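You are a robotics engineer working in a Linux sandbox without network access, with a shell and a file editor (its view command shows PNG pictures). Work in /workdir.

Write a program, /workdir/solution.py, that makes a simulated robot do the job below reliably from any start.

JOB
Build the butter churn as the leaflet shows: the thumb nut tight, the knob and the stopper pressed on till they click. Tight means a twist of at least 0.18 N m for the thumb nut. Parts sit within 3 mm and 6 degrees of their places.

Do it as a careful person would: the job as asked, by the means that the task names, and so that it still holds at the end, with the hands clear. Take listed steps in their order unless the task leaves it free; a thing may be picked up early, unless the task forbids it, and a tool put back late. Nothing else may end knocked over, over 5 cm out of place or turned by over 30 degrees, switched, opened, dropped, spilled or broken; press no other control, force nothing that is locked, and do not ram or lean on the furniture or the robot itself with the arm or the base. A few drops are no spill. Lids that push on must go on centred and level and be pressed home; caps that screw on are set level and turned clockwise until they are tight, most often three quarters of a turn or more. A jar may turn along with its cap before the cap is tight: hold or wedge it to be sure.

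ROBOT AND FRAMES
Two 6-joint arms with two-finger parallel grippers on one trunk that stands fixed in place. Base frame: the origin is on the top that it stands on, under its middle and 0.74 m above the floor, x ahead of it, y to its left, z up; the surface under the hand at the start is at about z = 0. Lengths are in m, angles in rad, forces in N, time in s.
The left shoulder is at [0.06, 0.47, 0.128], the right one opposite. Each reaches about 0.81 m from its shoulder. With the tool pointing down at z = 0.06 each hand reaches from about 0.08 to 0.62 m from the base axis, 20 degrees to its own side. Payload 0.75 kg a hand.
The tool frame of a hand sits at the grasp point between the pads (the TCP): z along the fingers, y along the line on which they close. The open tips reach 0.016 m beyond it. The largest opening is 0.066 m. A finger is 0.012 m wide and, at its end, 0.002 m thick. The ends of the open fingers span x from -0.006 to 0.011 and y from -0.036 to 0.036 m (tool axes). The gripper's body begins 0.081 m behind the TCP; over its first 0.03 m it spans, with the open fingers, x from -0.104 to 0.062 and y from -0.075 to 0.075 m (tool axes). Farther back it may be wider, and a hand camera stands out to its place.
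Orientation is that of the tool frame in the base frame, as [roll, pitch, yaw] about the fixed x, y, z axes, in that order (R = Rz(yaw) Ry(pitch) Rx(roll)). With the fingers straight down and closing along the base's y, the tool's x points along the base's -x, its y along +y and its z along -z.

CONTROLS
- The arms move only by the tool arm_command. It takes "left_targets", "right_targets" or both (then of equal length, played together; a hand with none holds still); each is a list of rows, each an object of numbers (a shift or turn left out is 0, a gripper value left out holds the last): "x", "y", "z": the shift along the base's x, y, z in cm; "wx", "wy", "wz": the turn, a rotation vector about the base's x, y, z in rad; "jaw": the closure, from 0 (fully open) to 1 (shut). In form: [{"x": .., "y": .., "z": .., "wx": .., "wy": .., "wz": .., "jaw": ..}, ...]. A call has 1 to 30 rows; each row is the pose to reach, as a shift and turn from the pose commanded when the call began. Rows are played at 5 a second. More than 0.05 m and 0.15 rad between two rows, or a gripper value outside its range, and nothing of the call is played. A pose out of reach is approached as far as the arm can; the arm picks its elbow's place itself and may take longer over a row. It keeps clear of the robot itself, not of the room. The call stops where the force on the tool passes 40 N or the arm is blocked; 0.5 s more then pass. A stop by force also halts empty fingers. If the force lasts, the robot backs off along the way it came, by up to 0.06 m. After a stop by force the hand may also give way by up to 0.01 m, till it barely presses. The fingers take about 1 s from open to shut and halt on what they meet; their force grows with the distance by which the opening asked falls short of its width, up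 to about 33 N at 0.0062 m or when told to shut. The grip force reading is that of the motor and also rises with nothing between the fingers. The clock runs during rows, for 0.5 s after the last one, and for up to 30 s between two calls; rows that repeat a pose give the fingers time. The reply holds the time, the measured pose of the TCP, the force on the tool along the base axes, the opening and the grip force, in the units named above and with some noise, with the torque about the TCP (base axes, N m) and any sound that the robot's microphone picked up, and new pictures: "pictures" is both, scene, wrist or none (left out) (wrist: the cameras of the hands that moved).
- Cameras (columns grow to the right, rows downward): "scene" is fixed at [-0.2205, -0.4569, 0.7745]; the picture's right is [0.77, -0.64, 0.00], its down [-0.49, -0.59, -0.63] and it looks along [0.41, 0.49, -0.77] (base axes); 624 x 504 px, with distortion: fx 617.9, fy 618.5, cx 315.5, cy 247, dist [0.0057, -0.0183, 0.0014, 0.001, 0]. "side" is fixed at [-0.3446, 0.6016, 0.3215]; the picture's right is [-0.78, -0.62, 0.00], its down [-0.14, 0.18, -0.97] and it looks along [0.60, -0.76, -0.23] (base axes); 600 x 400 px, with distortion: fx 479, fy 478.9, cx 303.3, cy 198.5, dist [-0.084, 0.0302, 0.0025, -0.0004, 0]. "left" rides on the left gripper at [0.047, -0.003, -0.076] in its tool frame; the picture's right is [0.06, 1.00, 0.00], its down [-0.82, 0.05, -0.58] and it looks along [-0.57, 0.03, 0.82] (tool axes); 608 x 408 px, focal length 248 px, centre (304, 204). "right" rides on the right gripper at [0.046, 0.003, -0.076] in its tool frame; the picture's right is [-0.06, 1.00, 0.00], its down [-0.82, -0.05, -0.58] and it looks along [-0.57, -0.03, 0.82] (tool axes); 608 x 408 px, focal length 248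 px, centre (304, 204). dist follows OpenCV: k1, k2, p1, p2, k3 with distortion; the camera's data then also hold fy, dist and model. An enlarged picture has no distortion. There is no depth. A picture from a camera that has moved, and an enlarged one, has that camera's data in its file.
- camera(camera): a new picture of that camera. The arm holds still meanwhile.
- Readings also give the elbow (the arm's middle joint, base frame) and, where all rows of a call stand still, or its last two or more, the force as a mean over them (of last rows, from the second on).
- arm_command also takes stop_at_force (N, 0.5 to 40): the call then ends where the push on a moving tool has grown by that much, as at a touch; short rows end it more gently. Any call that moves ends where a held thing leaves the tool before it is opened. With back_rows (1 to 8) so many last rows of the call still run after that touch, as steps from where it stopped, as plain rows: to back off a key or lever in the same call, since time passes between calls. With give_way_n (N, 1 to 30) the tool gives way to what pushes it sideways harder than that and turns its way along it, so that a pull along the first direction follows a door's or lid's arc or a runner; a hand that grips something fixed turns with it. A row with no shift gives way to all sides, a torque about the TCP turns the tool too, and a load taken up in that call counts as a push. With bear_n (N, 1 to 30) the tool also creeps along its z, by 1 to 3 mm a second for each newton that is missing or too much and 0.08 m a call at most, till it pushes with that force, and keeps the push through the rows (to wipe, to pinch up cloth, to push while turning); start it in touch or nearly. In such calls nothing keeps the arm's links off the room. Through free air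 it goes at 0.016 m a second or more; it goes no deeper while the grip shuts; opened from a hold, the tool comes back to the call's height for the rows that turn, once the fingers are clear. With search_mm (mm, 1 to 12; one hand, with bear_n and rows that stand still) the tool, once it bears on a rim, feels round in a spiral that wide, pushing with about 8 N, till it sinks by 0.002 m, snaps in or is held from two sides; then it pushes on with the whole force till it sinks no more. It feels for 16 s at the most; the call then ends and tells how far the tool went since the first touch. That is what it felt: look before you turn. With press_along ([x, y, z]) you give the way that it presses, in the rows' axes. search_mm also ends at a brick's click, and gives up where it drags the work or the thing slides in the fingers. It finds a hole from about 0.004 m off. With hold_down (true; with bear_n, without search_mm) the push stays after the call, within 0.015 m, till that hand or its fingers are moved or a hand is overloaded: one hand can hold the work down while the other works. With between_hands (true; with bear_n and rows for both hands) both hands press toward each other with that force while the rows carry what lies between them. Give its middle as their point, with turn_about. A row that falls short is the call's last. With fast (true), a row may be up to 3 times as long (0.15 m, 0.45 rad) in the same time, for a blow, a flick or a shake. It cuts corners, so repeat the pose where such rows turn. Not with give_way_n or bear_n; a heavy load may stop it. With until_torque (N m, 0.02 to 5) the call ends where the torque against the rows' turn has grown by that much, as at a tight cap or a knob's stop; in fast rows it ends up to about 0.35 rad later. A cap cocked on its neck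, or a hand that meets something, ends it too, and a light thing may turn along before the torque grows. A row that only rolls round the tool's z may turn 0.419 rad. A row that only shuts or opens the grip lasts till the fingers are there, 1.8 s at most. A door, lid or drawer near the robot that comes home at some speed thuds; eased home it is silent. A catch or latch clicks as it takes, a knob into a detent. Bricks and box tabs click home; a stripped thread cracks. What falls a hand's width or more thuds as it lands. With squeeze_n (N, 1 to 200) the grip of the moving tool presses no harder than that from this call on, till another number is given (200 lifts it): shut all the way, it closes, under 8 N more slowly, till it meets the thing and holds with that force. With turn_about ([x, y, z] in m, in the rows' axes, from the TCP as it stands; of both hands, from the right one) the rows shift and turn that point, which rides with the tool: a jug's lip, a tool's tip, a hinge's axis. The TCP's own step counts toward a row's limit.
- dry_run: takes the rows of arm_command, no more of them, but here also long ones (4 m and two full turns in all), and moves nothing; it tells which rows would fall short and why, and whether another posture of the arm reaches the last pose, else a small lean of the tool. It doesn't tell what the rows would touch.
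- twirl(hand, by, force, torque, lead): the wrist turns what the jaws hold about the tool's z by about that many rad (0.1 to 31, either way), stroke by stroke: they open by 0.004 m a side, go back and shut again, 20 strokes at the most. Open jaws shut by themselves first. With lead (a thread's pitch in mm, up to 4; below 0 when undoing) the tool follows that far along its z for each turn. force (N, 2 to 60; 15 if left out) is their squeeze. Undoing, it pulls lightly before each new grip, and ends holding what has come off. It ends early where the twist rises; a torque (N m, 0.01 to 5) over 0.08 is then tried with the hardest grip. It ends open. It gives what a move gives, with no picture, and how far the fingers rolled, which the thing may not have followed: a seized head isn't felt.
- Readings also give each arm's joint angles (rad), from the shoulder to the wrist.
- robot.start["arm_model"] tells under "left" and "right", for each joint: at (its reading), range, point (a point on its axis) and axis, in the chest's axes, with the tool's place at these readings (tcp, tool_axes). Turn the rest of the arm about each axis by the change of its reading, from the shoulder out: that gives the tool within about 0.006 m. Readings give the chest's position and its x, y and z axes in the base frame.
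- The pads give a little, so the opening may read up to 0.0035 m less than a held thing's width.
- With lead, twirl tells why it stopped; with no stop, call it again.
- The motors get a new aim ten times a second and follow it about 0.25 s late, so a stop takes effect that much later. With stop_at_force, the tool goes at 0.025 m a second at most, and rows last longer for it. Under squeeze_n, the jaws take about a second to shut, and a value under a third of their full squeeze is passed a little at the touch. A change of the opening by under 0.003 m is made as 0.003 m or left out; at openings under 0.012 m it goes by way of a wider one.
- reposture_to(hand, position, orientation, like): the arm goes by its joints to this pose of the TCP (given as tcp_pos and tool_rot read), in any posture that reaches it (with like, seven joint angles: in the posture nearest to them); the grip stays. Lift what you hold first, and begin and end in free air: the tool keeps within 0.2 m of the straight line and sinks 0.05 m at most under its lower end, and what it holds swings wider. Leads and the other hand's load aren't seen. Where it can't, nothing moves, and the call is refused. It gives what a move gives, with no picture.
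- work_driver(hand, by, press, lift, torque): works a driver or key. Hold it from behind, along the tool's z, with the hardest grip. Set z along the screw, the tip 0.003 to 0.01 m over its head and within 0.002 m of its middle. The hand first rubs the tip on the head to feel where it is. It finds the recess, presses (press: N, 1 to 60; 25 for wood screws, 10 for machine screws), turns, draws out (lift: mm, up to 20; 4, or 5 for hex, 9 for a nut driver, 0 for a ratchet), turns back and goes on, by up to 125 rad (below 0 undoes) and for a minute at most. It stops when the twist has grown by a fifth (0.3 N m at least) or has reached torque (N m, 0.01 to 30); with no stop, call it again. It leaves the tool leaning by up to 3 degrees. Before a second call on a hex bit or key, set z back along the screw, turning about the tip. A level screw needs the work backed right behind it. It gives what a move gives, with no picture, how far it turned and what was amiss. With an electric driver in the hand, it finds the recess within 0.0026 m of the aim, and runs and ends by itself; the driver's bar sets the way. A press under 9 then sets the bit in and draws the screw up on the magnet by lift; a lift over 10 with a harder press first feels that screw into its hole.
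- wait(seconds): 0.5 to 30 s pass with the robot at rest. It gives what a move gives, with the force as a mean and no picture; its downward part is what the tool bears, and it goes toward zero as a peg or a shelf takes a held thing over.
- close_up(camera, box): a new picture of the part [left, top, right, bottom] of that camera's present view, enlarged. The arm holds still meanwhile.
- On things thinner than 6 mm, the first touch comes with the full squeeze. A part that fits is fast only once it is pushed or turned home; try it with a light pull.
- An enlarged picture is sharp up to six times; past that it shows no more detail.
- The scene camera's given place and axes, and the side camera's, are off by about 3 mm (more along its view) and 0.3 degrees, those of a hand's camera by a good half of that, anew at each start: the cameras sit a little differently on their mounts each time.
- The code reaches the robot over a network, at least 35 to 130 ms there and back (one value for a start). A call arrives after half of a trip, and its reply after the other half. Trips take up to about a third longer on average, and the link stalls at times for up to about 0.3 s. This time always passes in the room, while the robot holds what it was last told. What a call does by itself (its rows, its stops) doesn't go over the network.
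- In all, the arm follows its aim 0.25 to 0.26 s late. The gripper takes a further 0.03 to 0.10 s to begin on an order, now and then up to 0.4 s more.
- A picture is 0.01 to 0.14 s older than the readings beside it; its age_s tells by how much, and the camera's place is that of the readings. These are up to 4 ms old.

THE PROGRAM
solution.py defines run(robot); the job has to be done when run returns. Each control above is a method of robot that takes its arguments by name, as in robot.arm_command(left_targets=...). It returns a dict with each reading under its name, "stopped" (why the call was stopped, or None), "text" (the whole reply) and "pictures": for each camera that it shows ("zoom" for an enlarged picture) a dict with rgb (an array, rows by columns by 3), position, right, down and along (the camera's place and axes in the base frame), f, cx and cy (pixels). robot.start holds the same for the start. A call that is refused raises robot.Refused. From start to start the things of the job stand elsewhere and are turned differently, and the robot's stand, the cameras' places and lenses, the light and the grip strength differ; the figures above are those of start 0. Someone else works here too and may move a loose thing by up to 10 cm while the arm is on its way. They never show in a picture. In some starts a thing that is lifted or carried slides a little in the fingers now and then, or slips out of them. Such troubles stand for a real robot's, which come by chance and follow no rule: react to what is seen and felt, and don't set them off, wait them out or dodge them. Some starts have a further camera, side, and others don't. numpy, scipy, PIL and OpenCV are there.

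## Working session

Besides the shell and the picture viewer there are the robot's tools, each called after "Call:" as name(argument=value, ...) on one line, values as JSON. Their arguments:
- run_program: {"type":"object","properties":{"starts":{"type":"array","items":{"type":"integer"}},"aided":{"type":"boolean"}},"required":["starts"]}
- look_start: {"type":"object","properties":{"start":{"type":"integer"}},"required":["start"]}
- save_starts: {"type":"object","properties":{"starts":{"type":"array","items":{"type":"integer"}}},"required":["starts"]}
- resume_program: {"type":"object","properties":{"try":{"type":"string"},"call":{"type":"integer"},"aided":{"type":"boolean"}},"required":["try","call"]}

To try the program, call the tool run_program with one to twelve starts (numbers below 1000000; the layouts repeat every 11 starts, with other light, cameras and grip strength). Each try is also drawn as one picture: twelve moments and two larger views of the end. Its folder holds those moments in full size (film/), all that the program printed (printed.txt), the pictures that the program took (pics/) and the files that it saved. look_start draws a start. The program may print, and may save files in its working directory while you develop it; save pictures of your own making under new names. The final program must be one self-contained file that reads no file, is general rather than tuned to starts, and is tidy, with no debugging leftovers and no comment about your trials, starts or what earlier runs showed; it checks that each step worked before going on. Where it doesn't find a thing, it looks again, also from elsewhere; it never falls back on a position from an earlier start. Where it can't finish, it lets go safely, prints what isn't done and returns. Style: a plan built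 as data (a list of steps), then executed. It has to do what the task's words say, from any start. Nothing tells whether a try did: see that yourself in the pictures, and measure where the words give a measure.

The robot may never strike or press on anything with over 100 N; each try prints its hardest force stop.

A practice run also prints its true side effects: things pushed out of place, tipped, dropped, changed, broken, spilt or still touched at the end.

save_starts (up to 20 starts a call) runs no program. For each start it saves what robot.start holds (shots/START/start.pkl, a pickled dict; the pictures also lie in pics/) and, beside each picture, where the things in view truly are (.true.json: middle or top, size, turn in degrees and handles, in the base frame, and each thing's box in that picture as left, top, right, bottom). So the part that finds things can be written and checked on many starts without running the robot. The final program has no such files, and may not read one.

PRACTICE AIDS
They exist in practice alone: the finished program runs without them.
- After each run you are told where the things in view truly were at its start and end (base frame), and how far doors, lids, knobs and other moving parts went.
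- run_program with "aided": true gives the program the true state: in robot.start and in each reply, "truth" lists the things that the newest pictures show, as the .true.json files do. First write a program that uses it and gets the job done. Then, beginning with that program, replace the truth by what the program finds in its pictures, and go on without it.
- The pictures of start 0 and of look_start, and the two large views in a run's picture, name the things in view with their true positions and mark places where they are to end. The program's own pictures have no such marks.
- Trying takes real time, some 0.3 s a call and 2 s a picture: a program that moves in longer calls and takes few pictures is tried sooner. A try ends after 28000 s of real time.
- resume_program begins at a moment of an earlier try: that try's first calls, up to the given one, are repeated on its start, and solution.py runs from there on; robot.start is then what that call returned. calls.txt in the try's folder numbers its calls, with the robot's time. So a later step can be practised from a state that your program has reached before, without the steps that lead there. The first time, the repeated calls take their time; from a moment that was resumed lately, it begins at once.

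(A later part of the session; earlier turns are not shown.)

Call:
run_program(starts=[700,701,702,703,704,705,706,707,708,709,710,711], aided=true)

```text
start 700: the program ran to its end; ended at 1508 s after 1320 calls; force stops 0; side effects: none; picture: runs/025_start700/film.png
truly, at the start (base frame, m): churn pot middle [0.202, -0.053, 0.058], turned -84.0 degrees; churn shaft middle [0.257, -0.328, 0.081], turned -93.0 degrees; wooden dasher middle [0.255, 0.23, 0.016], turned -90.0 degrees; blue spacer middle [0.262, -0.218, 0.011], turned -93.0 degrees; wooden dasher middle [0.243, 0.134, 0.016], turned -90.0 degrees; churn lid middle [0.118, 0.207, 0.018], turned -90.0 degrees; white bush middle [0.205, -0.27, 0.014], turned -93.0 degrees; red crank middle [0.078, -0.26, 0.016], turned -93.0 degrees; steel washer middle [0.135, -0.329, 0.016], turned -93.0 degrees; green stopper middle [0.153, 0.11, 0.016], turned -90.0 degrees; thumb nut middle [0.14, -0.262, 0.012], turned -93.0 degrees; black knob middle [0.148, -0.205, 0.021], turned -93.0 degrees; napkin middle [0.315, 0.443, 0.02], its own corners [[0.324, 0.457, 0.001], [0.218, 0.387, 0.003], [0.215, 0.483, 0.008], [0.319, 0.418, 0.054]], 19% lying open; shaft tray middle [0.17, -0.269, 0.011], turned -93.0 degrees; churn leaflet middle [0.457, -0.077, 0.133], turned -90.0 degrees; dasher tray middle [0.173, 0.182, 0.007], turned -90.0 degrees
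truly, at the end (base frame, m): churn pot middle [0.214, -0.058, 0.058], turned -81.0 degrees; churn shaft middle [0.215, -0.059, 0.097], turned -103.0 degrees; wooden dasher middle [0.214, -0.058, 0.055], turned -43.0 degrees; blue spacer middle [0.215, -0.058, 0.074], turned -11.0 degrees; wooden dasher middle [0.215, -0.059, 0.093], turned 17.0 degrees; churn lid middle [0.215, -0.059, 0.122], turned 21.0 degrees; white bush middle [0.215, -0.059, 0.134], turned -163.0 degrees; red crank middle [0.238, -0.073, 0.156], turned -31.0 degrees; steel washer middle [0.216, -0.06, 0.158], turned -64.0 degrees; green stopper middle [0.247, -0.046, 0.126], turned -70.0 degrees; thumb nut middle [0.217, -0.06, 0.167], turned -123.0 degrees; black knob middle [0.322, -0.101, 0.011], turned -123.0 degrees; shaft tray middle [0.169, -0.268, 0.011], turned -93.0 degrees; dasher tray middle [0.173, 0.182, 0.007], turned -90.0 degrees; napkin middle [0.315, 0.443, 0.02], its own corners [[0.324, 0.457, 0.001], [0.218, 0.387, 0.003], [0.215, 0.483, 0.008], [0.319, 0.418, 0.054]], 19% lying open; churn leaflet middle [0.457, -0.077, 0.133], turned -90.0 degrees
SLIDE right [188. -43. 116.] [15.  0.  0.]
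SETBACK crank #461: the right arm fell short: stopped in row 6 (right hand): the held thing left the tool; the commanded pose is now the measured one
SETBACK knob #824: the knob isn't seen on the churn
SETBACK knob #834: the knob isn't seen on the churn
SETBACK knob #845: the knob isn't seen on the churn
MISSING ['knob']
SETBACK knob #1000: the knob isn't found
MISSING ['knob']
SETBACK knob #1158: the knob isn't found
MISSING ['knob']
SETBACK knob #1316: the knob isn't found
Not done: knob (the knob isn't found).
end #1320 t 1507.6

start 701: the program ran to its end; ended at 1125 s after 709 calls; force stops 0; side effects: none; picture: runs/025_start701/film.png
truly, at the start (base frame, m): churn pot middle [0.17, -0.037, 0.058], turned -115.0 degrees; churn shaft middle [0.262, -0.311, 0.081], turned -92.0 degrees; wooden dasher middle [0.238, 0.238, 0.016], turned -90.0 degrees; blue spacer middle [0.265, -0.201, 0.011], turned -92.0 degrees; wooden dasher middle [0.226, 0.142, 0.016], turned -90.0 degrees; churn lid middle [0.101, 0.215, 0.018], turned -90.0 degrees; white bush middle [0.208, -0.255, 0.014], turned -92.0 degrees; red crank middle [0.082, -0.246, 0.016], turned -92.0 degrees; steel washer middle [0.139, -0.315, 0.016], turned -92.0 degrees; green stopper middle [0.136, 0.118, 0.016], turned -90.0 degrees; thumb nut middle [0.144, -0.248, 0.012], turned -92.0 degrees; black knob middle [0.15, -0.191, 0.021], turned -92.0 degrees; churn leaflet middle [0.451, -0.037, 0.133], turned -84.0 degrees; dasher tray middle [0.156, 0.19, 0.007], turned -90.0 degrees; shaft tray middle [0.173, -0.254, 0.011], turned -92.0 degrees
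truly, at the end (base frame, m): churn pot middle [0.202, -0.041, 0.058], turned -113.0 degrees; churn shaft middle [0.203, -0.042, 0.097], turned -47.0 degrees; wooden dasher middle [0.202, -0.041, 0.055], turned -47.0 degrees; blue spacer middle [0.203, -0.042, 0.074], turned -9.0 degrees; wooden dasher middle [0.203, -0.042, 0.093], turned -47.0 degrees; churn lid middle [0.203, -0.042, 0.122], turned 13.0 degrees; white bush middle [0.203, -0.043, 0.134], turned -103.0 degrees; red crank middle [0.225, -0.058, 0.156], turned -35.0 degrees; steel washer middle [0.204, -0.044, 0.158], turned -100.0 degrees; green stopper middle [0.237, -0.034, 0.126], turned -73.0 degrees; thumb nut middle [0.204, -0.044, 0.167], turned -125.0 degrees; black knob middle [0.249, -0.075, 0.17], turned -85.0 degrees; shaft tray middle [0.173, -0.254, 0.011], turned -92.0 degrees; dasher tray middle [0.156, 0.19, 0.007], turned -90.0 degrees; napkin middle [0.315, 0.443, 0.02], its own corners [[0.324, 0.457, 0.001], [0.218, 0.387, 0.003], [0.215, 0.483, 0.008], [0.319, 0.418, 0.054]], 19% lying open; churn leaflet middle [0.451, -0.037, 0.133], turned -84.0 degrees
SLIDE right [166. -35. 116.] [37.  0.  0.]
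end #709 t 1124.5

start 702: the program ran to its end; ended at 1022 s after 644 calls; force stops 0; side effects: none; picture: runs/025_start702/film.png
truly, at the start (base frame, m): churn pot middle [0.198, -0.051, 0.058], turned -91.0 degrees; churn shaft middle [0.263, -0.306, 0.081], turned -88.0 degrees; wooden dasher middle [0.256, 0.233, 0.016], turned -92.0 degrees; blue spacer middle [0.26, -0.196, 0.011], turned -88.0 degrees; wooden dasher middle [0.24, 0.137, 0.016], turned -92.0 degrees; churn lid middle [0.118, 0.215, 0.018], turned -92.0 degrees; white bush middle [0.206, -0.252, 0.014], turned -88.0 degrees; red crank middle [0.079, -0.252, 0.016], turned -88.0 degrees; steel washer middle [0.141, -0.316, 0.016], turned -88.0 degrees; green stopper middle [0.149, 0.117, 0.016], turned -92.0 degrees; thumb nut middle [0.141, -0.249, 0.012], turned -88.0 degrees; black knob middle [0.145, -0.192, 0.021], turned -88.0 degrees; napkin middle [0.315, 0.443, 0.02], its own corners [[0.324, 0.457, 0.001], [0.218, 0.387, 0.003], [0.215, 0.483, 0.008], [0.319, 0.418, 0.054]], 19% lying open; shaft tray middle [0.171, -0.253, 0.011], turned -88.0 degrees; churn leaflet middle [0.484, -0.052, 0.133], turned -94.0 degrees
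truly, at the end (base frame, m): churn pot middle [0.197, -0.051, 0.058], turned -91.0 degrees; churn shaft middle [0.199, -0.052, 0.097], turned -49.0 degrees; wooden dasher middle [0.198, -0.052, 0.055], turned -50.0 degrees; blue spacer middle [0.198, -0.051, 0.074], turned -11.0 degrees; wooden dasher middle [0.199, -0.052, 0.093], turned -47.0 degrees; churn lid middle [0.198, -0.052, 0.122], turned 13.0 degrees; white bush middle [0.199, -0.052, 0.134], turned -108.0 degrees; red crank middle [0.221, -0.068, 0.156], turned -37.0 degrees; green stopper middle [0.233, -0.044, 0.126], turned -48.0 degrees; thumb nut middle [0.2, -0.053, 0.167], turned 173.0 degrees; black knob middle [0.244, -0.086, 0.17], turned -76.0 degrees; shaft tray middle [0.171, -0.254, 0.011], turned -88.0 degrees; dasher tray middle [0.172, 0.188, 0.007], turned -92.0 degrees; napkin middle [0.315, 0.443, 0.02], its own corners [[0.324, 0.457, 0.001], [0.218, 0.387, 0.003], [0.215, 0.483, 0.008], [0.319, 0.418, 0.054]], 19% lying open; churn leaflet middle [0.484, -0.052, 0.133], turned -94.0 degrees; spice box middle [0.306, 0.397, -0.165], turned -90.0 degrees
end #644 t 1022.2

start 703: the program ran to its end; ended at 1101 s after 725 calls; force stops 0; side effects: none; picture: runs/025_start703/film.png
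truly, at the start (base frame, m): churn pot middle [0.185, -0.053, 0.058], turned -92.0 degrees; churn shaft middle [0.272, -0.304, 0.081], turned -89.0 degrees; wooden dasher middle [0.248, 0.23, 0.016], turned -91.0 degrees; blue spacer middle [0.27, -0.194, 0.011], turned -89.0 degrees; wooden dasher middle [0.234, 0.134, 0.016], turned -91.0 degrees; churn lid middle [0.11, 0.21, 0.018], turned -91.0 degrees; white bush middle [0.216, -0.25, 0.014], turned -89.0 degrees; red crank middle [0.089, -0.248, 0.016], turned -89.0 degrees; steel washer middle [0.151, -0.313, 0.016], turned -89.0 degrees; green stopper middle [0.143, 0.112, 0.016], turned -91.0 degrees; thumb nut middle [0.151, -0.246, 0.012], turned -89.0 degrees; black knob middle [0.155, -0.189, 0.021], turned -89.0 degrees; churn leaflet middle [0.453, -0.044, 0.133], turned -94.0 degrees; dasher tray middle [0.165, 0.184, 0.007], turned -91.0 degrees; shaft tray middle [0.181, -0.25, 0.011], turned -89.0 degrees
truly, at the end (base frame, m): churn pot middle [0.194, -0.055, 0.058], turned -91.0 degrees; churn shaft middle [0.196, -0.056, 0.097], turned -48.0 degrees; wooden dasher middle [0.195, -0.056, 0.055], turned -48.0 degrees; wooden dasher middle [0.196, -0.056, 0.093], turned -49.0 degrees; churn lid middle [0.196, -0.055, 0.122], turned 16.0 degrees; white bush middle [0.196, -0.055, 0.134], turned -109.0 degrees; red crank middle [0.218, -0.071, 0.156], turned -36.0 degrees; green stopper middle [0.23, -0.046, 0.126], turned -48.0 degrees; thumb nut middle [0.198, -0.056, 0.167], turned -135.0 degrees; black knob middle [0.242, -0.088, 0.171], turned -51.0 degrees; shaft tray middle [0.181, -0.251, 0.011], turned -89.0 degrees; dasher tray middle [0.165, 0.184, 0.007], turned -91.0 degrees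; napkin middle [0.315, 0.443, 0.02], its own corners [[0.324, 0.457, 0.001], [0.218, 0.387, 0.003], [0.215, 0.483, 0.008], [0.319, 0.418, 0.054]], 19% lying open; churn leaflet middle [0.453, -0.044, 0.133], turned -94.0 degrees
SLIDE right [189. -56. 116.] [14.  0.  0.]
end #725 t 1100.6

start 704: the program ran to its end; ended at 1201 s after 769 calls; force stops 0; side effects: none; picture: runs/025_start704/film.png
truly, at the start (base frame, m): churn pot middle [0.19, -0.031, 0.058], turned -92.0 degrees; churn shaft middle [0.261, -0.317, 0.081], turned -91.0 degrees; wooden dasher middle [0.243, 0.229, 0.016], turned -92.0 degrees; blue spacer middle [0.263, -0.207, 0.011], turned -91.0 degrees; wooden dasher middle [0.227, 0.133, 0.016], turned -92.0 degrees; churn lid middle [0.105, 0.211, 0.018], turned -92.0 degrees; white bush middle [0.207, -0.261, 0.014], turned -91.0 degrees; red crank middle [0.08, -0.255, 0.016], turned -91.0 degrees; steel washer middle [0.139, -0.322, 0.016], turned -91.0 degrees; green stopper middle [0.136, 0.113, 0.016], turned -92.0 degrees; thumb nut middle [0.142, -0.255, 0.012], turned -91.0 degrees; black knob middle [0.148, -0.198, 0.021], turned -91.0 degrees; churn leaflet middle [0.449, -0.028, 0.133], turned -96.0 degrees; dasher tray middle [0.159, 0.184, 0.007], turned -92.0 degrees; shaft tray middle [0.172, -0.261, 0.011], turned -91.0 degrees
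truly, at the end (base frame, m): churn pot middle [0.202, -0.03, 0.058], turned -92.0 degrees; churn shaft middle [0.203, -0.031, 0.097], turned -112.0 degrees; wooden dasher middle [0.202, -0.03, 0.055], turned -54.0 degrees; wooden dasher middle [0.204, -0.031, 0.093], turned 8.0 degrees; churn lid middle [0.203, -0.03, 0.122], turned 30.0 degrees; white bush middle [0.204, -0.031, 0.134], turned -143.0 degrees; red crank middle [0.224, -0.048, 0.156], turned -40.0 degrees; steel washer middle [0.205, -0.031, 0.158], turned -73.0 degrees; green stopper middle [0.234, -0.013, 0.126], turned -85.0 degrees; thumb nut middle [0.205, -0.032, 0.167], turned -130.0 degrees; black knob middle [0.247, -0.067, 0.17], turned -91.0 degrees; shaft tray middle [0.172, -0.261, 0.011], turned -91.0 degrees; dasher tray middle [0.159, 0.184, 0.007], turned -92.0 degrees; napkin middle [0.315, 0.443, 0.02], its own corners [[0.324, 0.457, 0.001], [0.218, 0.387, 0.003], [0.215, 0.483, 0.008], [0.319, 0.418, 0.054]], 19% lying open; churn leaflet middle [0.449, -0.028, 0.133], turned -96.0 degrees
SLIDE right [185. -29. 116.] [18.  0.  0.]
SETBACK knob #715: the churn isn't where it is looked for
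end #769 t 1201.2

start 705: the program ran to its end; ended at 526 s after 402 calls; force stops 0; side effects: none; picture: runs/025_start705/film.png
truly, at the start (base frame, m): churn pot middle [0.19, -0.036, 0.058], turned -80.0 degrees; churn shaft middle [0.26, -0.311, 0.081], turned -88.0 degrees; wooden dasher middle [0.249, 0.24, 0.016], turned -86.0 degrees; blue spacer middle [0.257, -0.201, 0.011], turned -88.0 degrees; wooden dasher middle [0.243, 0.143, 0.016], turned -86.0 degrees; churn lid middle [0.114, 0.208, 0.018], turned -86.0 degrees; white bush middle [0.204, -0.258, 0.014], turned -88.0 degrees; red crank middle [0.077, -0.257, 0.016], turned -88.0 degrees; steel washer middle [0.139, -0.322, 0.016], turned -88.0 degrees; green stopper middle [0.155, 0.113, 0.016], turned -86.0 degrees; thumb nut middle [0.139, -0.255, 0.012], turned -88.0 degrees; black knob middle [0.142, -0.198, 0.021], turned -88.0 degrees; churn leaflet middle [0.474, -0.049, 0.133], turned -86.0 degrees; dasher tray middle [0.17, 0.186, 0.007], turned -86.0 degrees; shaft tray middle [0.169, -0.259, 0.011], turned -88.0 degrees
truly, at the end (base frame, m): churn pot middle [0.203, -0.037, 0.058], turned -80.0 degrees; churn shaft middle [0.203, -0.037, 0.097], turned -61.0 degrees; wooden dasher middle [0.203, -0.038, 0.055], turned -61.0 degrees; blue spacer middle [0.204, -0.037, 0.074], turned -19.0 degrees; wooden dasher middle [0.203, -0.037, 0.093], turned 2.0 degrees; churn lid middle [0.114, 0.208, 0.018], turned -86.0 degrees; white bush middle [0.203, -0.259, 0.014], turned -89.0 degrees; red crank middle [0.076, -0.257, 0.016], turned -89.0 degrees; steel washer middle [0.137, -0.322, 0.016], turned -89.0 degrees; green stopper middle [0.155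, 0.113, 0.016], turned -86.0 degrees; thumb nut middle [0.138, -0.255, 0.012], turned -89.0 degrees; black knob middle [0.142, -0.198, 0.021], turned -89.0 degrees; shaft tray middle [0.168, -0.259, 0.011], turned -89.0 degrees; dasher tray middle [0.17, 0.186, 0.007], turned -86.0 degrees; napkin middle [0.315, 0.443, 0.02], its own corners [[0.324, 0.457, 0.001], [0.218, 0.387, 0.003], [0.215, 0.483, 0.008], [0.319, 0.418, 0.054]], 19% lying open; churn leaflet middle [0.474, -0.049, 0.133], turned -86.0 degrees
SLIDE right [186. -33. 116.] [17.  0.  0.]
SETBACK upper dasher #208: the left arm fell short: stopped in row 7 (left hand): the held thing left the tool; the commanded pose is now the measured one
MISSING ['upper dasher']
SETBACK upper dasher #247: the upper dasher isn't found
MISSING ['upper dasher']
SETBACK upper dasher #284: the upper dasher isn't found
MISSING ['upper dasher']
SETBACK upper dasher #323: the upper dasher isn't found
MISSING ['upper dasher']
SETBACK upper dasher #360: the upper dasher isn't found
MISSING ['upper dasher']
SETBACK upper dasher #398: the upper dasher isn't found
Not done: upper dasher, lid, bush, stopper, crank, washer, nut, knob (the upper dasher isn't found).
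end #402 t 525.5

start 706: the program ran to its end; ended at 1050 s after 672 calls; force stops 0; side effects: none; picture: runs/025_start706/film.png
truly, at the start (base frame, m): churn pot middle [0.201, -0.04, 0.058], turned -78.0 degrees; churn shaft middle [0.276, -0.305, 0.081], turned -90.0 degrees; wooden dasher middle [0.254, 0.222, 0.016], turned -95.0 degrees; blue spacer middle [0.277, -0.195, 0.011], turned -90.0 degrees; wooden dasher middle [0.233, 0.128, 0.016], turned -95.0 degrees; churn lid middle [0.115, 0.212, 0.018], turned -95.0 degrees; white bush middle [0.222, -0.249, 0.014], turned -90.0 degrees; red crank middle [0.095, -0.244, 0.016], turned -90.0 degrees; steel washer middle [0.154, -0.311, 0.016], turned -90.0 degrees; green stopper middle [0.141, 0.112, 0.016], turned -95.0 degrees; thumb nut middle [0.157, -0.244, 0.012], turned -90.0 degrees; black knob middle [0.162, -0.187, 0.021], turned -90.0 degrees; napkin middle [0.315, 0.443, 0.02], its own corners [[0.324, 0.457, 0.001], [0.218, 0.387, 0.003], [0.215, 0.483, 0.008], [0.319, 0.418, 0.054]], 19% lying open; shaft tray middle [0.187, -0.249, 0.011], turned -90.0 degrees; churn leaflet middle [0.459, -0.035, 0.133], turned -86.0 degrees; dasher tray middle [0.168, 0.182, 0.007], turned -95.0 degrees
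truly, at the end (base frame, m): churn pot middle [0.2, -0.04, 0.058], turned -78.0 degrees; churn shaft middle [0.202, -0.041, 0.097], turned -50.0 degrees; wooden dasher middle [0.201, -0.041, 0.055], turned -51.0 degrees; blue spacer middle [0.201, -0.041, 0.074], turned -15.0 degrees; wooden dasher middle [0.202, -0.042, 0.093], turned 11.0 degrees; churn lid middle [0.202, -0.041, 0.122], turned 35.0 degrees; white bush middle [0.202, -0.042, 0.134], turned -108.0 degrees; red crank middle [0.224, -0.058, 0.156], turned -37.0 degrees; steel washer middle [0.203, -0.043, 0.158], turned -68.0 degrees; green stopper middle [0.23, -0.021, 0.126], turned -73.0 degrees; thumb nut middle [0.203, -0.043, 0.167], turned -134.0 degrees; black knob middle [0.247, -0.076, 0.17], turned -83.0 degrees; shaft tray middle [0.186, -0.25, 0.011], turned -91.0 degrees; dasher tray middle [0.168, 0.182, 0.007], turned -95.0 degrees; napkin middle [0.315, 0.443, 0.02], its own corners [[0.324, 0.457, 0.001], [0.218, 0.387, 0.003], [0.215, 0.483, 0.008], [0.319, 0.418, 0.054]], 19% lying open; churn leaflet middle [0.459, -0.035, 0.133], turned -86.0 degrees
end #672 t 1050.4

start 707: the program ran to its end; ended at 1119 s after 706 calls; force stops 0; side effects: none; picture: runs/025_start707/film.png
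truly, at the start (base frame, m): churn pot middle [0.17, -0.044, 0.058], turned -74.0 degrees; churn shaft middle [0.255, -0.327, 0.081], turned -95.0 degrees; wooden dasher middle [0.243, 0.233, 0.016], turned -91.0 degrees; blue spacer middle [0.265, -0.218, 0.011], turned -95.0 degrees; wooden dasher middle [0.229, 0.137, 0.016], turned -91.0 degrees; churn lid middle [0.105, 0.212, 0.018], turned -91.0 degrees; white bush middle [0.205, -0.268, 0.014], turned -95.0 degrees; red crank middle [0.079, -0.252, 0.016], turned -95.0 degrees; steel washer middle [0.133, -0.323, 0.016], turned -95.0 degrees; green stopper middle [0.139, 0.114, 0.016], turned -91.0 degrees; thumb nut middle [0.141, -0.257, 0.012], turned -95.0 degrees; black knob middle [0.151, -0.2, 0.021], turned -95.0 degrees; churn leaflet middle [0.481, -0.033, 0.133], turned -83.0 degrees; dasher tray middle [0.16, 0.186, 0.007], turned -91.0 degrees; shaft tray middle [0.171, -0.264, 0.011], turned -95.0 degrees
truly, at the end (base frame, m): churn pot middle [0.207, -0.042, 0.058], turned -78.0 degrees; churn shaft middle [0.209, -0.043, 0.097], turned -102.0 degrees; wooden dasher middle [0.208, -0.042, 0.055], turned 18.0 degrees; wooden dasher middle [0.209, -0.043, 0.093], turned -44.0 degrees; churn lid middle [0.209, -0.043, 0.122], turned 5.0 degrees; white bush middle [0.209, -0.043, 0.134], turned -102.0 degrees; red crank middle [0.232, -0.057, 0.156], turned -30.0 degrees; steel washer middle [0.21, -0.043, 0.158], turned -67.0 degrees; green stopper middle [0.244, -0.039, 0.126], turned -70.0 degrees; thumb nut middle [0.21, -0.044, 0.167], turned 138.0 degrees; black knob middle [0.258, -0.072, 0.17], turned -95.0 degrees; shaft tray middle [0.17, -0.265, 0.011], turned -95.0 degrees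; dasher tray middle [0.16, 0.186, 0.007], turned -91.0 degrees; napkin middle [0.315, 0.443, 0.02], its own corners [[0.324, 0.457, 0.001], [0.218, 0.387, 0.003], [0.215, 0.483, 0.008], [0.319, 0.418, 0.054]], 19% lying open; churn leaflet middle [0.481, -0.033, 0.133], turned -83.0 degrees
SLIDE right [163. -39. 116.] [40.  0.  0.]
end #706 t 1119.2

start 708: the program ran to its end; ended at 1145 s after 691 calls; force stops 0; side effects: none; picture: runs/025_start708/film.png
truly, at the start (base frame, m): churn pot middle [0.196, -0.047, 0.058], turned -100.0 degrees; churn shaft middle [0.256, -0.321, 0.081], turned -92.0 degrees; wooden dasher middle [0.257, 0.24, 0.016], turned -89.0 degrees; blue spacer middle [0.26, -0.211, 0.011], turned -92.0 degrees; wooden dasher middle [0.246, 0.144, 0.016], turned -89.0 degrees; churn lid middle [0.12, 0.215, 0.018], turned -89.0 degrees; white bush middle [0.203, -0.264, 0.014], turned -92.0 degrees; red crank middle [0.076, -0.255, 0.016], turned -92.0 degrees; steel washer middle [0.134, -0.323, 0.016], turned -92.0 degrees; green stopper middle [0.157, 0.119, 0.016], turned -89.0 degrees; thumb nut middle [0.138, -0.257, 0.012], turned -92.0 degrees; black knob middle [0.146, -0.2, 0.021], turned -92.0 degrees; churn leaflet middle [0.48, -0.058, 0.133], turned -88.0 degrees; dasher tray middle [0.176, 0.191, 0.007], turned -89.0 degrees; shaft tray middle [0.168, -0.263, 0.011], turned -92.0 degrees
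truly, at the end (base frame, m): churn pot middle [0.196, -0.049, 0.058], turned -101.0 degrees; churn shaft middle [0.197, -0.049, 0.097], turned -107.0 degrees; wooden dasher middle [0.196, -0.049, 0.055], turned -47.0 degrees; blue spacer middle [0.197, -0.049, 0.074], turned -20.0 degrees; wooden dasher middle [0.198, -0.049, 0.093], turned 13.0 degrees; churn lid middle [0.197, -0.049, 0.122], turned 15.0 degrees; white bush middle [0.198, -0.049, 0.134], turned -108.0 degrees; red crank middle [0.22, -0.064, 0.156], turned -34.0 degrees; steel washer middle [0.199, -0.049, 0.158], turned -71.0 degrees; green stopper middle [0.231, -0.04, 0.126], turned -41.0 degrees; thumb nut middle [0.199, -0.05, 0.167], turned 143.0 degrees; black knob middle [0.245, -0.081, 0.17], turned -76.0 degrees; shaft tray middle [0.168, -0.263, 0.011], turned -92.0 degrees; dasher tray middle [0.176, 0.191, 0.007], turned -89.0 degrees; napkin middle [0.315, 0.443, 0.02], its own corners [[0.324, 0.457, 0.001], [0.218, 0.387, 0.003], [0.215, 0.483, 0.008], [0.319, 0.418, 0.054]], 19% lying open; churn leaflet middle [0.48, -0.058, 0.133], turned -88.0 degrees
end #691 t 1144.5

start 709: the program ran to its end; ended at 1083 s after 678 calls; force stops 0; side effects: none; picture: runs/025_start709/film.png
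truly, at the start (base frame, m): churn pot middle [0.202, -0.045, 0.058], turned -81.0 degrees; churn shaft middle [0.275, -0.311, 0.081], turned -92.0 degrees; wooden dasher middle [0.255, 0.23, 0.016], turned -90.0 degrees; blue spacer middle [0.28, -0.201, 0.011], turned -92.0 degrees; wooden dasher middle [0.243, 0.134, 0.016], turned -90.0 degrees; churn lid middle [0.118, 0.207, 0.018], turned -90.0 degrees; white bush middle [0.223, -0.254, 0.014], turned -92.0 degrees; red crank middle [0.096, -0.245, 0.016], turned -92.0 degrees; steel washer middle [0.153, -0.314, 0.016], turned -92.0 degrees; green stopper middle [0.153, 0.11, 0.016], turned -90.0 degrees; thumb nut middle [0.158, -0.247, 0.012], turned -92.0 degrees; black knob middle [0.165, -0.19, 0.021], turned -92.0 degrees; churn leaflet middle [0.453, -0.022, 0.133], turned -93.0 degrees; dasher tray middle [0.173, 0.182, 0.007], turned -90.0 degrees; shaft tray middle [0.188, -0.253, 0.011], turned -92.0 degrees
truly, at the end (base frame, m): churn pot middle [0.202, -0.045, 0.058], turned -82.0 degrees; churn shaft middle [0.203, -0.046, 0.097], turned -48.0 degrees; wooden dasher middle [0.202, -0.046, 0.055], turned -49.0 degrees; wooden dasher middle [0.203, -0.046, 0.093], turned -109.0 degrees; churn lid middle [0.203, -0.046, 0.122], turned 32.0 degrees; white bush middle [0.204, -0.046, 0.134], turned -78.0 degrees; red crank middle [0.225, -0.062, 0.156], turned -36.0 degrees; steel washer middle [0.204, -0.046, 0.158], turned -66.0 degrees; green stopper middle [0.233, -0.027, 0.126], turned -45.0 degrees; thumb nut middle [0.205, -0.047, 0.167], turned -129.0 degrees; black knob middle [0.249, -0.079, 0.17], turned -72.0 degrees; shaft tray middle [0.187, -0.253, 0.011], turned -92.0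 degrees; dasher tray middle [0.173, 0.182, 0.007], turned -90.0 degrees; napkin middle [0.315, 0.443, 0.02], its own corners [[0.324, 0.457, 0.001], [0.218, 0.387, 0.003], [0.215, 0.483, 0.008], [0.319, 0.418, 0.054]], 19% lying open; churn leaflet middle [0.453, -0.022, 0.133], turned -93.0 degrees
end #678 t 1083.4

start 710: the program ran to its end; ended at 1092 s after 670 calls; force stops 0; side effects: none; picture: runs/025_start710/film.png
truly, at the start (base frame, m): churn pot middle [0.195, -0.045, 0.058], turned -70.0 degrees; churn shaft middle [0.26, -0.314, 0.081], turned -89.0 degrees; wooden dasher middle [0.242, 0.242, 0.016], turned -89.0 degrees; blue spacer middle [0.257, -0.204, 0.011], turned -89.0 degrees; wooden dasher middle [0.232, 0.145, 0.016], turned -89.0 degrees; churn lid middle [0.106, 0.216, 0.018], turned -89.0 degrees; white bush middle [0.204, -0.261, 0.014], turned -89.0 degrees; red crank middle [0.076, -0.26, 0.016], turned -89.0 degrees; steel washer middle [0.138, -0.324, 0.016], turned -89.0 degrees; green stopper middle [0.142, 0.12, 0.016], turned -89.0 degrees; thumb nut middle [0.138, -0.257, 0.012], turned -89.0 degrees; black knob middle [0.142, -0.2, 0.021], turned -89.0 degrees; churn leaflet middle [0.464, -0.069, 0.133], turned -99.0 degrees; dasher tray middle [0.161, 0.192, 0.007], turned -89.0 degrees; shaft tray middle [0.169, -0.262, 0.011], turned -89.0 degrees
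truly, at the end (base frame, m): churn pot middle [0.195, -0.047, 0.058], turned -70.0 degrees; churn shaft middle [0.196, -0.048, 0.097], turned -106.0 degrees; wooden dasher middle [0.196, -0.047, 0.055], turned -47.0 degrees; blue spacer middle [0.196, -0.047, 0.074], turned -13.0 degrees; wooden dasher middle [0.197, -0.048, 0.093], turned -46.0 degrees; churn lid middle [0.196, -0.048, 0.122], turned 31.0 degrees; white bush middle [0.197, -0.048, 0.134], turned -107.0 degrees; red crank middle [0.219, -0.063, 0.156], turned -34.0 degrees; steel washer middle [0.197, -0.049, 0.158], turned -68.0 degrees; green stopper middle [0.226, -0.03, 0.126], turned -53.0 degrees; thumb nut middle [0.198, -0.049, 0.167], turned -127.0 degrees; black knob middle [0.244, -0.08, 0.17], turned -71.0 degrees; shaft tray middle [0.169, -0.262, 0.011], turned -89.0 degrees; dasher tray middle [0.161, 0.192, 0.007], turned -89.0 degrees; napkin middle [0.315, 0.443, 0.02], its own corners [[0.324, 0.457, 0.001], [0.218, 0.387, 0.003], [0.215, 0.483, 0.008], [0.319, 0.418, 0.054]], 19% lying open; churn leaflet middle [0.464, -0.069, 0.133], turned -99.0 degrees
end #670 t 1091.6

start 711: the program ran to its end; ended at 1215 s after 760 calls; force stops 0; side effects: none; picture: runs/025_start711/film.png
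truly, at the start (base frame, m): churn pot middle [0.202, -0.053, 0.058], turned -84.0 degrees; churn shaft middle [0.257, -0.328, 0.081], turned -93.0 degrees; wooden dasher middle [0.255, 0.23, 0.016], turned -90.0 degrees; blue spacer middle [0.262, -0.218, 0.011], turned -93.0 degrees; wooden dasher middle [0.243, 0.134, 0.016], turned -90.0 degrees; churn lid middle [0.118, 0.207, 0.018], turned -90.0 degrees; white bush middle [0.205, -0.27, 0.014], turned -93.0 degrees; red crank middle [0.078, -0.26, 0.016], turned -93.0 degrees; steel washer middle [0.135, -0.329, 0.016], turned -93.0 degrees; green stopper middle [0.153, 0.11, 0.016], turned -90.0 degrees; thumb nut middle [0.14, -0.262, 0.012], turned -93.0 degrees; black knob middle [0.148, -0.205, 0.021], turned -93.0 degrees; churn leaflet middle [0.457, -0.077, 0.133], turned -90.0 degrees; dasher tray middle [0.173, 0.182, 0.007], turned -90.0 degrees; shaft tray middle [0.17, -0.269, 0.011], turned -93.0 degrees
truly, at the end (base frame, m): churn pot middle [0.212, -0.059, 0.058], turned -80.0 degrees; churn shaft middle [0.214, -0.06, 0.097], turned -105.0 degrees; wooden dasher middle [0.213, -0.06, 0.055], turned -45.0 degrees; blue spacer middle [0.213, -0.06, 0.074], turned -14.0 degrees; wooden dasher middle [0.214, -0.06, 0.093], turned -45.0 degrees; churn lid middle [0.214, -0.06, 0.122], turned 28.0 degrees; white bush middle [0.214, -0.06, 0.134], turned -111.0 degrees; red crank middle [0.237, -0.074, 0.156], turned -32.0 degrees; steel washer middle [0.215, -0.06, 0.158], turned -74.0 degrees; green stopper middle [0.245, -0.043, 0.126], turned -47.0 degrees; thumb nut middle [0.215, -0.061, 0.167], turned -140.0 degrees; black knob middle [0.262, -0.09, 0.17], turned -81.0 degrees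; shaft tray middle [0.17, -0.269, 0.011], turned -93.0 degrees; dasher tray middle [0.173, 0.182, 0.007], turned -90.0 degrees; napkin middle [0.315, 0.443, 0.02], its own corners [[0.324, 0.457, 0.001], [0.218, 0.387, 0.003], [0.215, 0.483, 0.008], [0.319, 0.418, 0.054]], 19% lying open; churn leaflet middle [0.457, -0.077, 0.133], turned -90.0 degrees
SLIDE right [186. -42. 116.] [17.  0.  0.]
end #760 t 1215.1
```

```bash
cd /workdir; awk '/== knob/{p=1} p' runs/025_start700/debug.txt | head -64 | cut -c1-170; echo ....; awk '/== upper dasher/{p=1} p' runs/025_start705/debug.txt | head -40 | cut -c1-170
```

```text
== knob #756 t 1192.5 offsets [-0.  -0.2 -0.1  4.9  0.8 -1.5]
     #762 knob s20 0.77/244 d [ 1.   0.5 -1.6] err [-9  5 -1] tilt 0/1.0
     #762 knob s2 0.77/244 d [ 0. -0. -0.] err [-9  5 -1] tilt 0/1.1
    trim [-0.4  0.3] -> [-0.4  0.3] in 0
     #764 knob s5 0.81/244 d [ 0.3  0.1 -0.3] err [-9  5 -1] tilt 0/1.3
   align tol 2.5 miss [-0.3  0.5] above 0.5 rot [-0.2  0.1  0.2]
    trim [-0.4 -0.8] -> [0.  0.2] in 2
     #768 knob s5 0.69/244 d [-0.  -0.2 -0.5] err [-9  5 -1] tilt 0/0.7
   align tol 1.2 miss [0.  0.4] above 1.5 rot [-0.  -0.  -0.1]
     #771 held knob s2 0.41/169 NO d [-0.1 -0.2 -0.2] err [-9  6 -6] tilt 2/1.0
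     #771 held knob s6 0.67/159 d [-0.1 -0.2  4.3] err [-9  6 -1] tilt 2/2.8
     #771 held knob s6 0.57/159 d [-0.1  0.   8.9] err [-9  6 -2] tilt 2/3.0
     #771 held knob s6 0.30/208 NO d [ 2.5 -2.5  2.2] err [ -8   2 -13] tilt 2/7.8
     #771 held knob s6 0.30/230 NO d [ 2.9 -2.3  4.5] err [ -8   3 -16] tilt 2/9.8
     #771 held knob s6 0.23/212 NO d [ 5.7 -1.2  3.9] err [ -4   5 -22] tilt 2/2.7
     #771 held knob s6 0.50/164 d [-0.6 -1.3  3.6] err [-10   6  -2] tilt 2/1.8
     #771 held knob s6 0.59/159 d [0.3 1.  4.2] err [-9  6 -2] tilt 2/3.3
     #771 held knob s6 0.55/163 d [-1.5  0.5  3.2] err [-10   6  -2] tilt 2/2.7
     #771 held knob s6 0.67/159 d [ 1.2 -0.6  5.1] err [-9  6 -1] tilt 2/3.0
     #776 lid s25 0.67/267 d [ 0.8 -0.5  0.5] err [-14   8  -2] tilt 0/0.6 yaw 5
     #776 lid s2 0.67/267 d [-0.  0.  0.] err [-14   8  -2] tilt 0/0.6 yaw 5
     #777 crank s3 0.42/354 d [ 0.8 -1.6  1.1] err [-11   8   1] tilt 1/0.7 yaw 3
    trim [ 0.5 -2.5] -> [-0.4  0.3] in 2
     #783 held knob s2 0.48/143 d [0.4 0.  3.6] err [-12   9  -1] tilt 4/0.4
     #783 held knob s6 0.54/158 d [-0.1  0.3  3.3] err [-14  11  -1] tilt 4/10.6
     #783 held knob s6 0.50/166 d [-0.1  0.3  8.2] err [-14  10  -2] tilt 4/10.6
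     #783 held knob s6 0.41/152 NO d [ 0.1 -0.3  9.3] err [-11   9  -6] tilt 4/4.2
     #783 held knob s6 0.39/231 NO d [ 2.9 -1.3  5.5] err [-12   8 -14] tilt 4/14.6
     #783 held knob s6 0.38/234 NO d [ 3.  -1.3 10.2] err [-12   8 -14] tilt 4/14.8
     #783 held knob s6 0.48/162 d [-0.2 -2.   1.5] err [-14   9  -3] tilt 4/8.9
     #783 held knob s6 0.53/152 d [0.2 2.3 3.6] err [-14  11  -1] tilt 4/11.0
     #783 held knob s6 0.55/151 d [-2.3  0.5  2.9] err [-14  11  -1] tilt 4/10.9
     #783 held knob s6 0.59/145 d [ 2.4 -0.1  5.2] err [-12  10   0] tilt 4/1.0
     #783 lid s4 0.73/239 d [-0.1  0.1 -0.3] err [-14   8  -2] tilt 0/0.3 yaw 5
     #783 crank s2 0.44/142 d [-1.3  0.7  0.7] err [-13   8   1] tilt 1/0.4 yaw 2
   align tol 1.5 miss [ 2.2 -2.3] above 2.8 rot [-5.1 -9.3  0.3]
    dip 4.0 -> 8.6 dq [ 2 22 -3 -4  9  2]
    dip -4.5 -> -6.6 dq [  1 -15   0  -3   3   2]
    trim [0.7 0.1] -> [0.7 0.1] in 0
     #787 held knob s2 0.51/168 d [ 0.  0. -0.] err [-14  11  -2] tilt 8/0.1
     #787 lid s4 0.73/230 d [-0.3 -0.  -0. ] err [-14   8  -2] tilt 0/0.3 yaw 5
     #787 crank s2 0.44/162 d [ 1.5 -0.8  0.8] err [-12   7   2] tilt 1/0.5 yaw 2
   align tol 1.5 miss [ 1.9 -1. ] above 1.3 rot [ 0.   0.1 -0. ]
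    trim [ 1.9 -1. ] -> [ 0.6 -0.3] in 2
     #790 held knob s2 0.49/172 d [ 0. -0. -0.] err [-14  11  -2] tilt 8/1.0
     #790 lid s4 0.70/222 d [ 0.3  0.  -0. ] err [-14   8  -2] tilt 0/0.3 yaw 5
     #790 crank s2 0.50/173 d [ 1.6 -1.1  0.6] err [-10   6   2] tilt 1/0.4 yaw 2
   align tol 1.5 miss [ 2.3 -1.2] above -0.2 rot [ 0.3  1.  -0.1]
    trim [ 0.9 -1.8] -> [ 0.4 -0.3] in 3
     #795 held knob s2 0.51/171 d [ 0. -0. -0.] err [-14  11  -2] tilt 8/0.2
     #795 lid s4 0.74/217 d [-0.  0.  0.] err [-14   8  -2] tilt 0/0.4 yaw 5
     #795 crank s2 0.55/175 d [ 0.1 -0.1  0.5] err [-10   6   3] tilt 1/0.3 yaw 2
   align tol 0.8 miss [ 0.4 -0.5] above 3.6 rot [-0.1  0.2  0. ]
    dip 14.6 -> 7.3 dq [-3 18 -1  0  0 -1]
    RUB sank 2.3
     #798 held knob s2 0.50/172 d [ 1.8 -0.4  0.8] err [-12  10  -2] tilt 5/1.8
     #798 lid s4 0.70/196 d [ 0.8 -1.7  0.3] err [-13   8  -2] tilt 0/0.1 yaw 6
     #798 crank s2 0.58/188 d [1.  1.  0.2] err [-10   7   3] tilt 2/0.2 yaw 2
    dip -2.4 -> -2.2 dq [ 0 -6  2  0 -1  0]
    trim [-0.3 -1.5] -> [-0.1 -0. ] in 2
     #803 held knob s2 0.53/174 d [-0.1  0.   0.1] err [-12  11  -2] tilt 4/0.5
     #803 lid s4 0.75/219 d [-0.2 -0.2 -0.2] err [-13   8  -2] tilt 0/0.1 yaw 6
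     #803 crank s2 0.58/178 d [ 0.3 -0.1  0.3] err [-10   6   3] tilt 2/0.2 yaw 1
   align tol 0.8 miss [-0.1 -0.4] above 4.0 rot [ 0.4 -0.3 -0. ]
....
== upper dasher #183 t 254.4 offsets [-0.   0.1 -0.1 -0.4  2.   1.3]
     #191 upper dasher s20 0.49/837 d [5.  1.  1.2] err [-5  3 -1] tilt 0/0.3 yaw -1
     #191 upper dasher s2 0.49/837 d [-0.  0.  0.] err [-5  3 -1] tilt 0/0.3 yaw -1
    trim [ 0.6 -2.3] -> [-0.6  1.1] in 1
     #194 upper dasher s5 0.47/819 d [ 0.1 -0.1 -0.1] err [-3  1 -1] tilt 0/0.3 yaw -0
   align tol 2.5 miss [-0.8  0.7] above -0.2 rot [ 0.9 -0.2 -0.5]
    trim [-0.  -0.4] -> [-0.  -0.4] in 0
     #196 upper dasher s5 0.46/778 d [-0.3 -0.2  0.1] err [-4  1 -1] tilt 0/0.2 yaw -0
   align tol 1.2 miss [-0.5 -1. ] above 0.1 rot [ 0.1  0.1 -0.3]
     #199 held upper dasher s2 0.48/661 d [-0.6  0.4 -1.1] err [-4  1 -1] tilt 0/0.2 yaw -0
     #199 held upper dasher s6 0.49/659 d [-0.6  0.3 -1.5] err [-4  0 -1] tilt 0/0.2 yaw -0
     #199 held upper dasher s6 0.49/659 d [-0.6  0.3  3.5] err [-4  0 -1] tilt 0/0.2 yaw -0
     #199 held upper dasher s6 0.50/612 d [-0.9 -0.4 -1.4] err [-4  1 -1] tilt 0/0.3 yaw -0
     #199 held upper dasher s6 0.50/653 d [-0.2  1.1 -1.4] err [-4  1 -1] tilt 0/0.4 yaw -1
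     #199 held upper dasher s6 0.49/661 d [-1.5  0.8 -1.9] err [-4  0 -1] tilt 0/0.3 yaw -0
     #199 held upper dasher s6 0.49/615 d [ 0.3 -0.1 -0.8] err [-4  1 -1] tilt 0/0.2 yaw -0
     #204 pot s25 0.83/290 d [ 2.2 -4.7  1.6] err [-3  0  2] tilt 0/0.3
     #204 pot s2 0.83/291 d [ 0. -0.  0.] err [-3  0  2] tilt 0/0.3
     #205 shaft s8 0.51/365 d [-0.1 -0.4 -0.4] err [-3  0  1] tilt 0/0.2 yaw 0
   #208 STOPPED stopped in row 7 (left hand): the held thing left the tool; the commanded pose is now the measured one
SETBACK upper dasher #208: the left arm fell short: stopped in row 7 (left hand): the held thing left the tool; the commanded pose is now the measured one
== upper dasher #210 t 290.3 offsets [-0.   0.3 -0.2 -0.4  1.5  2.4]
== survey left #211
     #215 lid s4 0.75/678 d [-0.2 -0.4 -4. ] err [-4  0 -2] tilt 0/0.3 yaw -1
     #216 stopper s4 0.82/346 d [ 0.3 -1.6 -4.5] err [-4  0 -3] tilt 0/0.6
     #220 upper dasher s4 0.11/569 NO d [-0.2  0.6 -1.8] err [121 434 -40] tilt 0/1.3 yaw 5
     #227 upper dasher s4 0.12/905 NO d [-1.7  3.4 -1.2] err [168 511 -41] tilt 0/2.3 yaw -17
     #234 upper dasher s4 0.14/860 NO d [ 0.2  0.1 -0.1] err [162 513 -39] tilt 0/0.7 yaw -23
     #235 upper dasher s4 0.11/750 NO d [-0.   0.2 -0.2] err [150 518 -40] tilt 0/2.4 yaw 1
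MISSING ['upper dasher']
SETBACK upper dasher #247: the upper dasher isn't found
== upper dasher #249 t 338.4 offsets [-0.   0.3 -0.3 -0.4  1.6  2.4]
== survey left #250
     #254 lid s4 0.74/676 d [-0.2 -0.5 -3.3] err [-5  0 -2] tilt 0/0.3 yaw -1
     #255 stopper s4 0.81/356 d [ 0.5 -1.5 -3.2] err [-4  0 -2] tilt 0/0.4
     #265 upper dasher s4 0.11/903 NO d [-1.8  3.4 -0.2] err [168 511 -40] tilt 0/1.5 yaw -17
     #272 upper dasher s4 0.12/767 NO d [-1.2  1.4  1.1] err [148 518 -37] tilt 0/3.2 yaw 7
MISSING ['upper dasher']
SETBACK upper dasher #284: the upper dasher isn't found
== upper dasher #286 t 383.6 offsets [-0.   0.4 -0.3 -0.4  1.6  2.3]
```

```bash
cd /workdir && awk '/== knob/{p=1} p' runs/025_start704/debug.txt | grep -v "trim\|dip" | head -48 | cut -c1-150; python3 tq4.py 25 | cut -c1-200
```

```text
== knob #659 t 1057.0 offsets [-0.  -0.1 -0.2 -0.1  1.  -0.1]
     #665 knob s20 0.00/0 NO d 
     #665 knob s8 0.04/244 NO d [-2.6 -5.7 -0.1] err [64 29  1] tilt 0/0.1
== survey right #665
     #669 knob s4 0.63/252 d [0.4 0.2 2. ] err [-3 -1  1] tilt 0/1.3
     #674 knob s20 0.72/244 d [ 0.6 -0.6 -1.6] err [-2 -2 -1] tilt 0/1.2
     #674 knob s2 0.73/244 d [ 0. -0. -0.] err [-2 -2 -1] tilt 0/1.3
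     #677 knob s5 0.78/244 d [ 0.1  0.3 -0. ] err [-2 -1 -1] tilt 0/1.3
   align tol 2.5 miss [-0.1  0.5] above 0.3 rot [-0.8  0.3 -0.2]
     #682 knob s5 0.75/244 d [ 0.4 -0.1 -0.1] err [-2 -2 -1] tilt 0/1.6
   align tol 1.2 miss [ 0.1 -0.2] above 0.1 rot [-0.3 -0.1  0.4]
     #685 held knob s2 0.59/165 d [-0.  -0.1  0.5] err [-2 -1 -1] tilt 1/0.8
     #685 held knob s6 0.71/165 d [-0.  -0.1  0.6] err [-2 -1 -1] tilt 1/2.6
     #685 held knob s6 0.71/165 d [-0.  -0.1  5.6] err [-2 -1 -1] tilt 1/2.6
     #685 held knob s6 0.34/176 NO d [-0.1 -0.1  5.1] err [-2 -1 -7] tilt 1/1.3
     #685 held knob s6 0.23/200 NO d [ 3.7 -1.3  1.8] err [  2  -3 -15] tilt 1/1.9
     #685 held knob s6 0.21/213 NO d [ 4.6 -1.3  4.1] err [  2  -2 -18] tilt 1/3.0
     #685 held knob s6 0.71/165 d [ 0.  -1.5  0.7] err [-2 -1 -1] tilt 1/2.7
     #685 held knob s6 0.71/164 d [0.  1.2 0.7] err [-2 -1 -1] tilt 1/2.6
     #685 held knob s6 0.55/166 d [-1.8 -0.1  1.1] err [-3 -1  0] tilt 1/3.4
     #685 held knob s6 0.72/165 d [ 1.6 -0.1  1.4] err [-1 -1 -1] tilt 1/2.8
     #690 lid s25 0.61/275 d [1.  0.1 1.1] err [-3 -1 -2] tilt 0/0.5 yaw 0
     #690 lid s2 0.61/273 d [-0.  0.  0.] err [-3 -1 -2] tilt 0/0.5 yaw 0
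     #691 crank s3 0.39/356 NO d [ 1.  -1.4  0.8] err [-1 -2  0] tilt 0/1.0 yaw 1
     #695 lid s4 0.70/247 d [-1.1  0.2 -3.1] err [-4 -2 -3] tilt 0/0.3 yaw -32
     #700 lid s25 0.62/285 d [0.4 0.2 1.1] err [-3 -2 -2] tilt 0/0.2 yaw 0
     #700 lid s2 0.62/284 d [-0. -0. -0.] err [-3 -2 -2] tilt 0/0.3 yaw 0
     #701 crank s3 0.40/361 NO d [ 1.3 -1.4  0.2] err [-1 -2 -1] tilt 0/0.8 yaw 1
     #705 lid s4 0.69/254 d [-0.9  0.1 -3. ] err [-4 -2 -3] tilt 0/0.6 yaw -105
     #710 lid s25 0.61/292 d [ 0.2 -0.1  0.8] err [-3 -2 -2] tilt 0/0.2 yaw 0
     #710 lid s2 0.61/290 d [-0.  0.  0.] err [-3 -2 -2] tilt 0/0.2 yaw 0
     #711 crank s3 0.38/360 NO d [ 1.1 -1.  -0.1] err [-1 -2 -1] tilt 0/0.6 yaw 1
     #715 lid s4 0.70/246 d [-0.7  0.8 -1.8] err [-4 -2 -2] tilt 0/0.6 yaw -94
SETBACK knob #715: the churn isn't where it is looked for
== knob #717 t 1133.3 offsets [-0.  -0.2 -0.2 -0.   1.  -0.2]
     #723 lid s25 0.62/285 d [0.4 0.2 1.2] err [-4 -1 -1] tilt 0/0.2 yaw 0
     #723 lid s2 0.62/284 d [-0.  0.  0.] err [-4 -1 -1] tilt 0/0.2 yaw 0
     #724 crank s3 0.38/360 NO d [ 1.  -1.2  0.2] err [-1 -2 -1] tilt 0/0.7 yaw 1
     #728 lid s4 0.70/254 d [-1.   0.3 -3.3] err [-4 -2 -2] tilt 0/0.6 yaw -105
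     #733 lid s25 0.64/290 d [ 0.4 -0.   1.2] err [-4 -2 -1] tilt 0/0.2 yaw 0
     #733 lid s2 0.63/289 d [-0.  0.  0.] err [-4 -2 -1] tilt 0/0.2 yaw 0
     #734 crank s3 0.45/350 d [ 1.6 -1.3  0.1] err [-1 -2  0] tilt 0/0.6 yaw 1
     #739 held knob s2 0.60/158 d [-0.1 -0.  -0.4] err [-3 -1  0] tilt 3/0.4
     #739 held knob s6 0.62/160 d [-0.1 -0.1 -0.5] err [-3 -1  0] tilt 3/0.7
     #739 held knob s6 0.61/160 d [-0.1 -0.1  4.4] err [-3 -1  0] tilt 3/0.8
     #739 held knob s6 0.54/168 d [-0.7 -0.1  7.8] err [-6 -1 -2] tilt 3/13.9
     #739 held knob s6 0.43/169 NO d [-0.4 -0.1  9.1] err [-4 -2 -6] tilt 3/4.4
     #739 held knob s6 0.43/169 NO d [-0.4 -0.1 14. ] err [-4 -2 -6] tilt 3/4.4
700 33.1 -69@57 t0.03 y0 w28.2 | -68@349 t0.12 y0 w28.9 | -63@286 t0.32 y0 w28.9 | -19@268 t0.37 y1 w28.2
701 30.0 -29@16 t0.04 y0 w29.1 | -70@126 t0.03 y2 w28.3 | -69@57 t0.05 y0 w28.5 | -69@348 t0.13 y1 w29.1 | -65@283 t0.35 y0 w28.9 | -14@270 t0.39 y0 w28.3
702 33.1 -67@66 t0.05 y1 w28.4 | -64@2 t0.03 y0 w28.7 | -62@300 t0.14 y-1 w29.0 | -49@251 t0.25 y-1 w28.5 | -41@209 t0.37 y1 w28.5
703 32.6 -68@67 t0.03 y0 w28.2 | -68@359 t0.10 y1 w28.8 | -67@293 t0.23 y0 w29.0 | -32@261 t0.38 y0 w28.2
704 27.8 -69@69 t0.10 y1 w28.2 | -67@2 t0.06 y2 w28.3 | -55@307 t0.26 y0 w28.3 | T-37@270 t-0.02 y0 w28.3
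705 27.8 
706 32.5 -70@66 t0.09 y2 w28.3 | -66@1 t0.10 y2 w28.3 | -55@306 t0.23 y-1 w28.3 | -42@264 t0.39 y0 w28.3
707 33.1 -69@336 t0.04 y2 w28.2 | -68@268 t0.09 y1 w28.3 | -55@214 t0.21 y-1 w28.2 | -46@168 t0.32 y0 w28.2
708 32.7 -70@336 t0.08 y2 w28.2 | -68@268 t0.12 y0 w28.9 | -67@201 t0.27 y0 w28.9 | -24@177 t0.34 y0 w28.2
709 32.4 -69@71 t0.09 y2 w28.3 | -70@1 t0.08 y2 w28.6 | -66@295 t0.27 y1 w29.1 | -27@267 t0.31 y-1 w28.3
710 32.7 -70@65 t0.13 y0 w28.1 | -70@356 t0.10 y1 w28.9 | -64@292 t0.28 y0 w29.1 | -26@267 t0.42 y0 w28.1
711 32.9 -71@62 t0.05 y2 w28.1 | -68@355 t0.12 y1 w28.4 | -53@302 t0.18 y0 w28.1 | -50@252 t0.30 y1 w28.1
```

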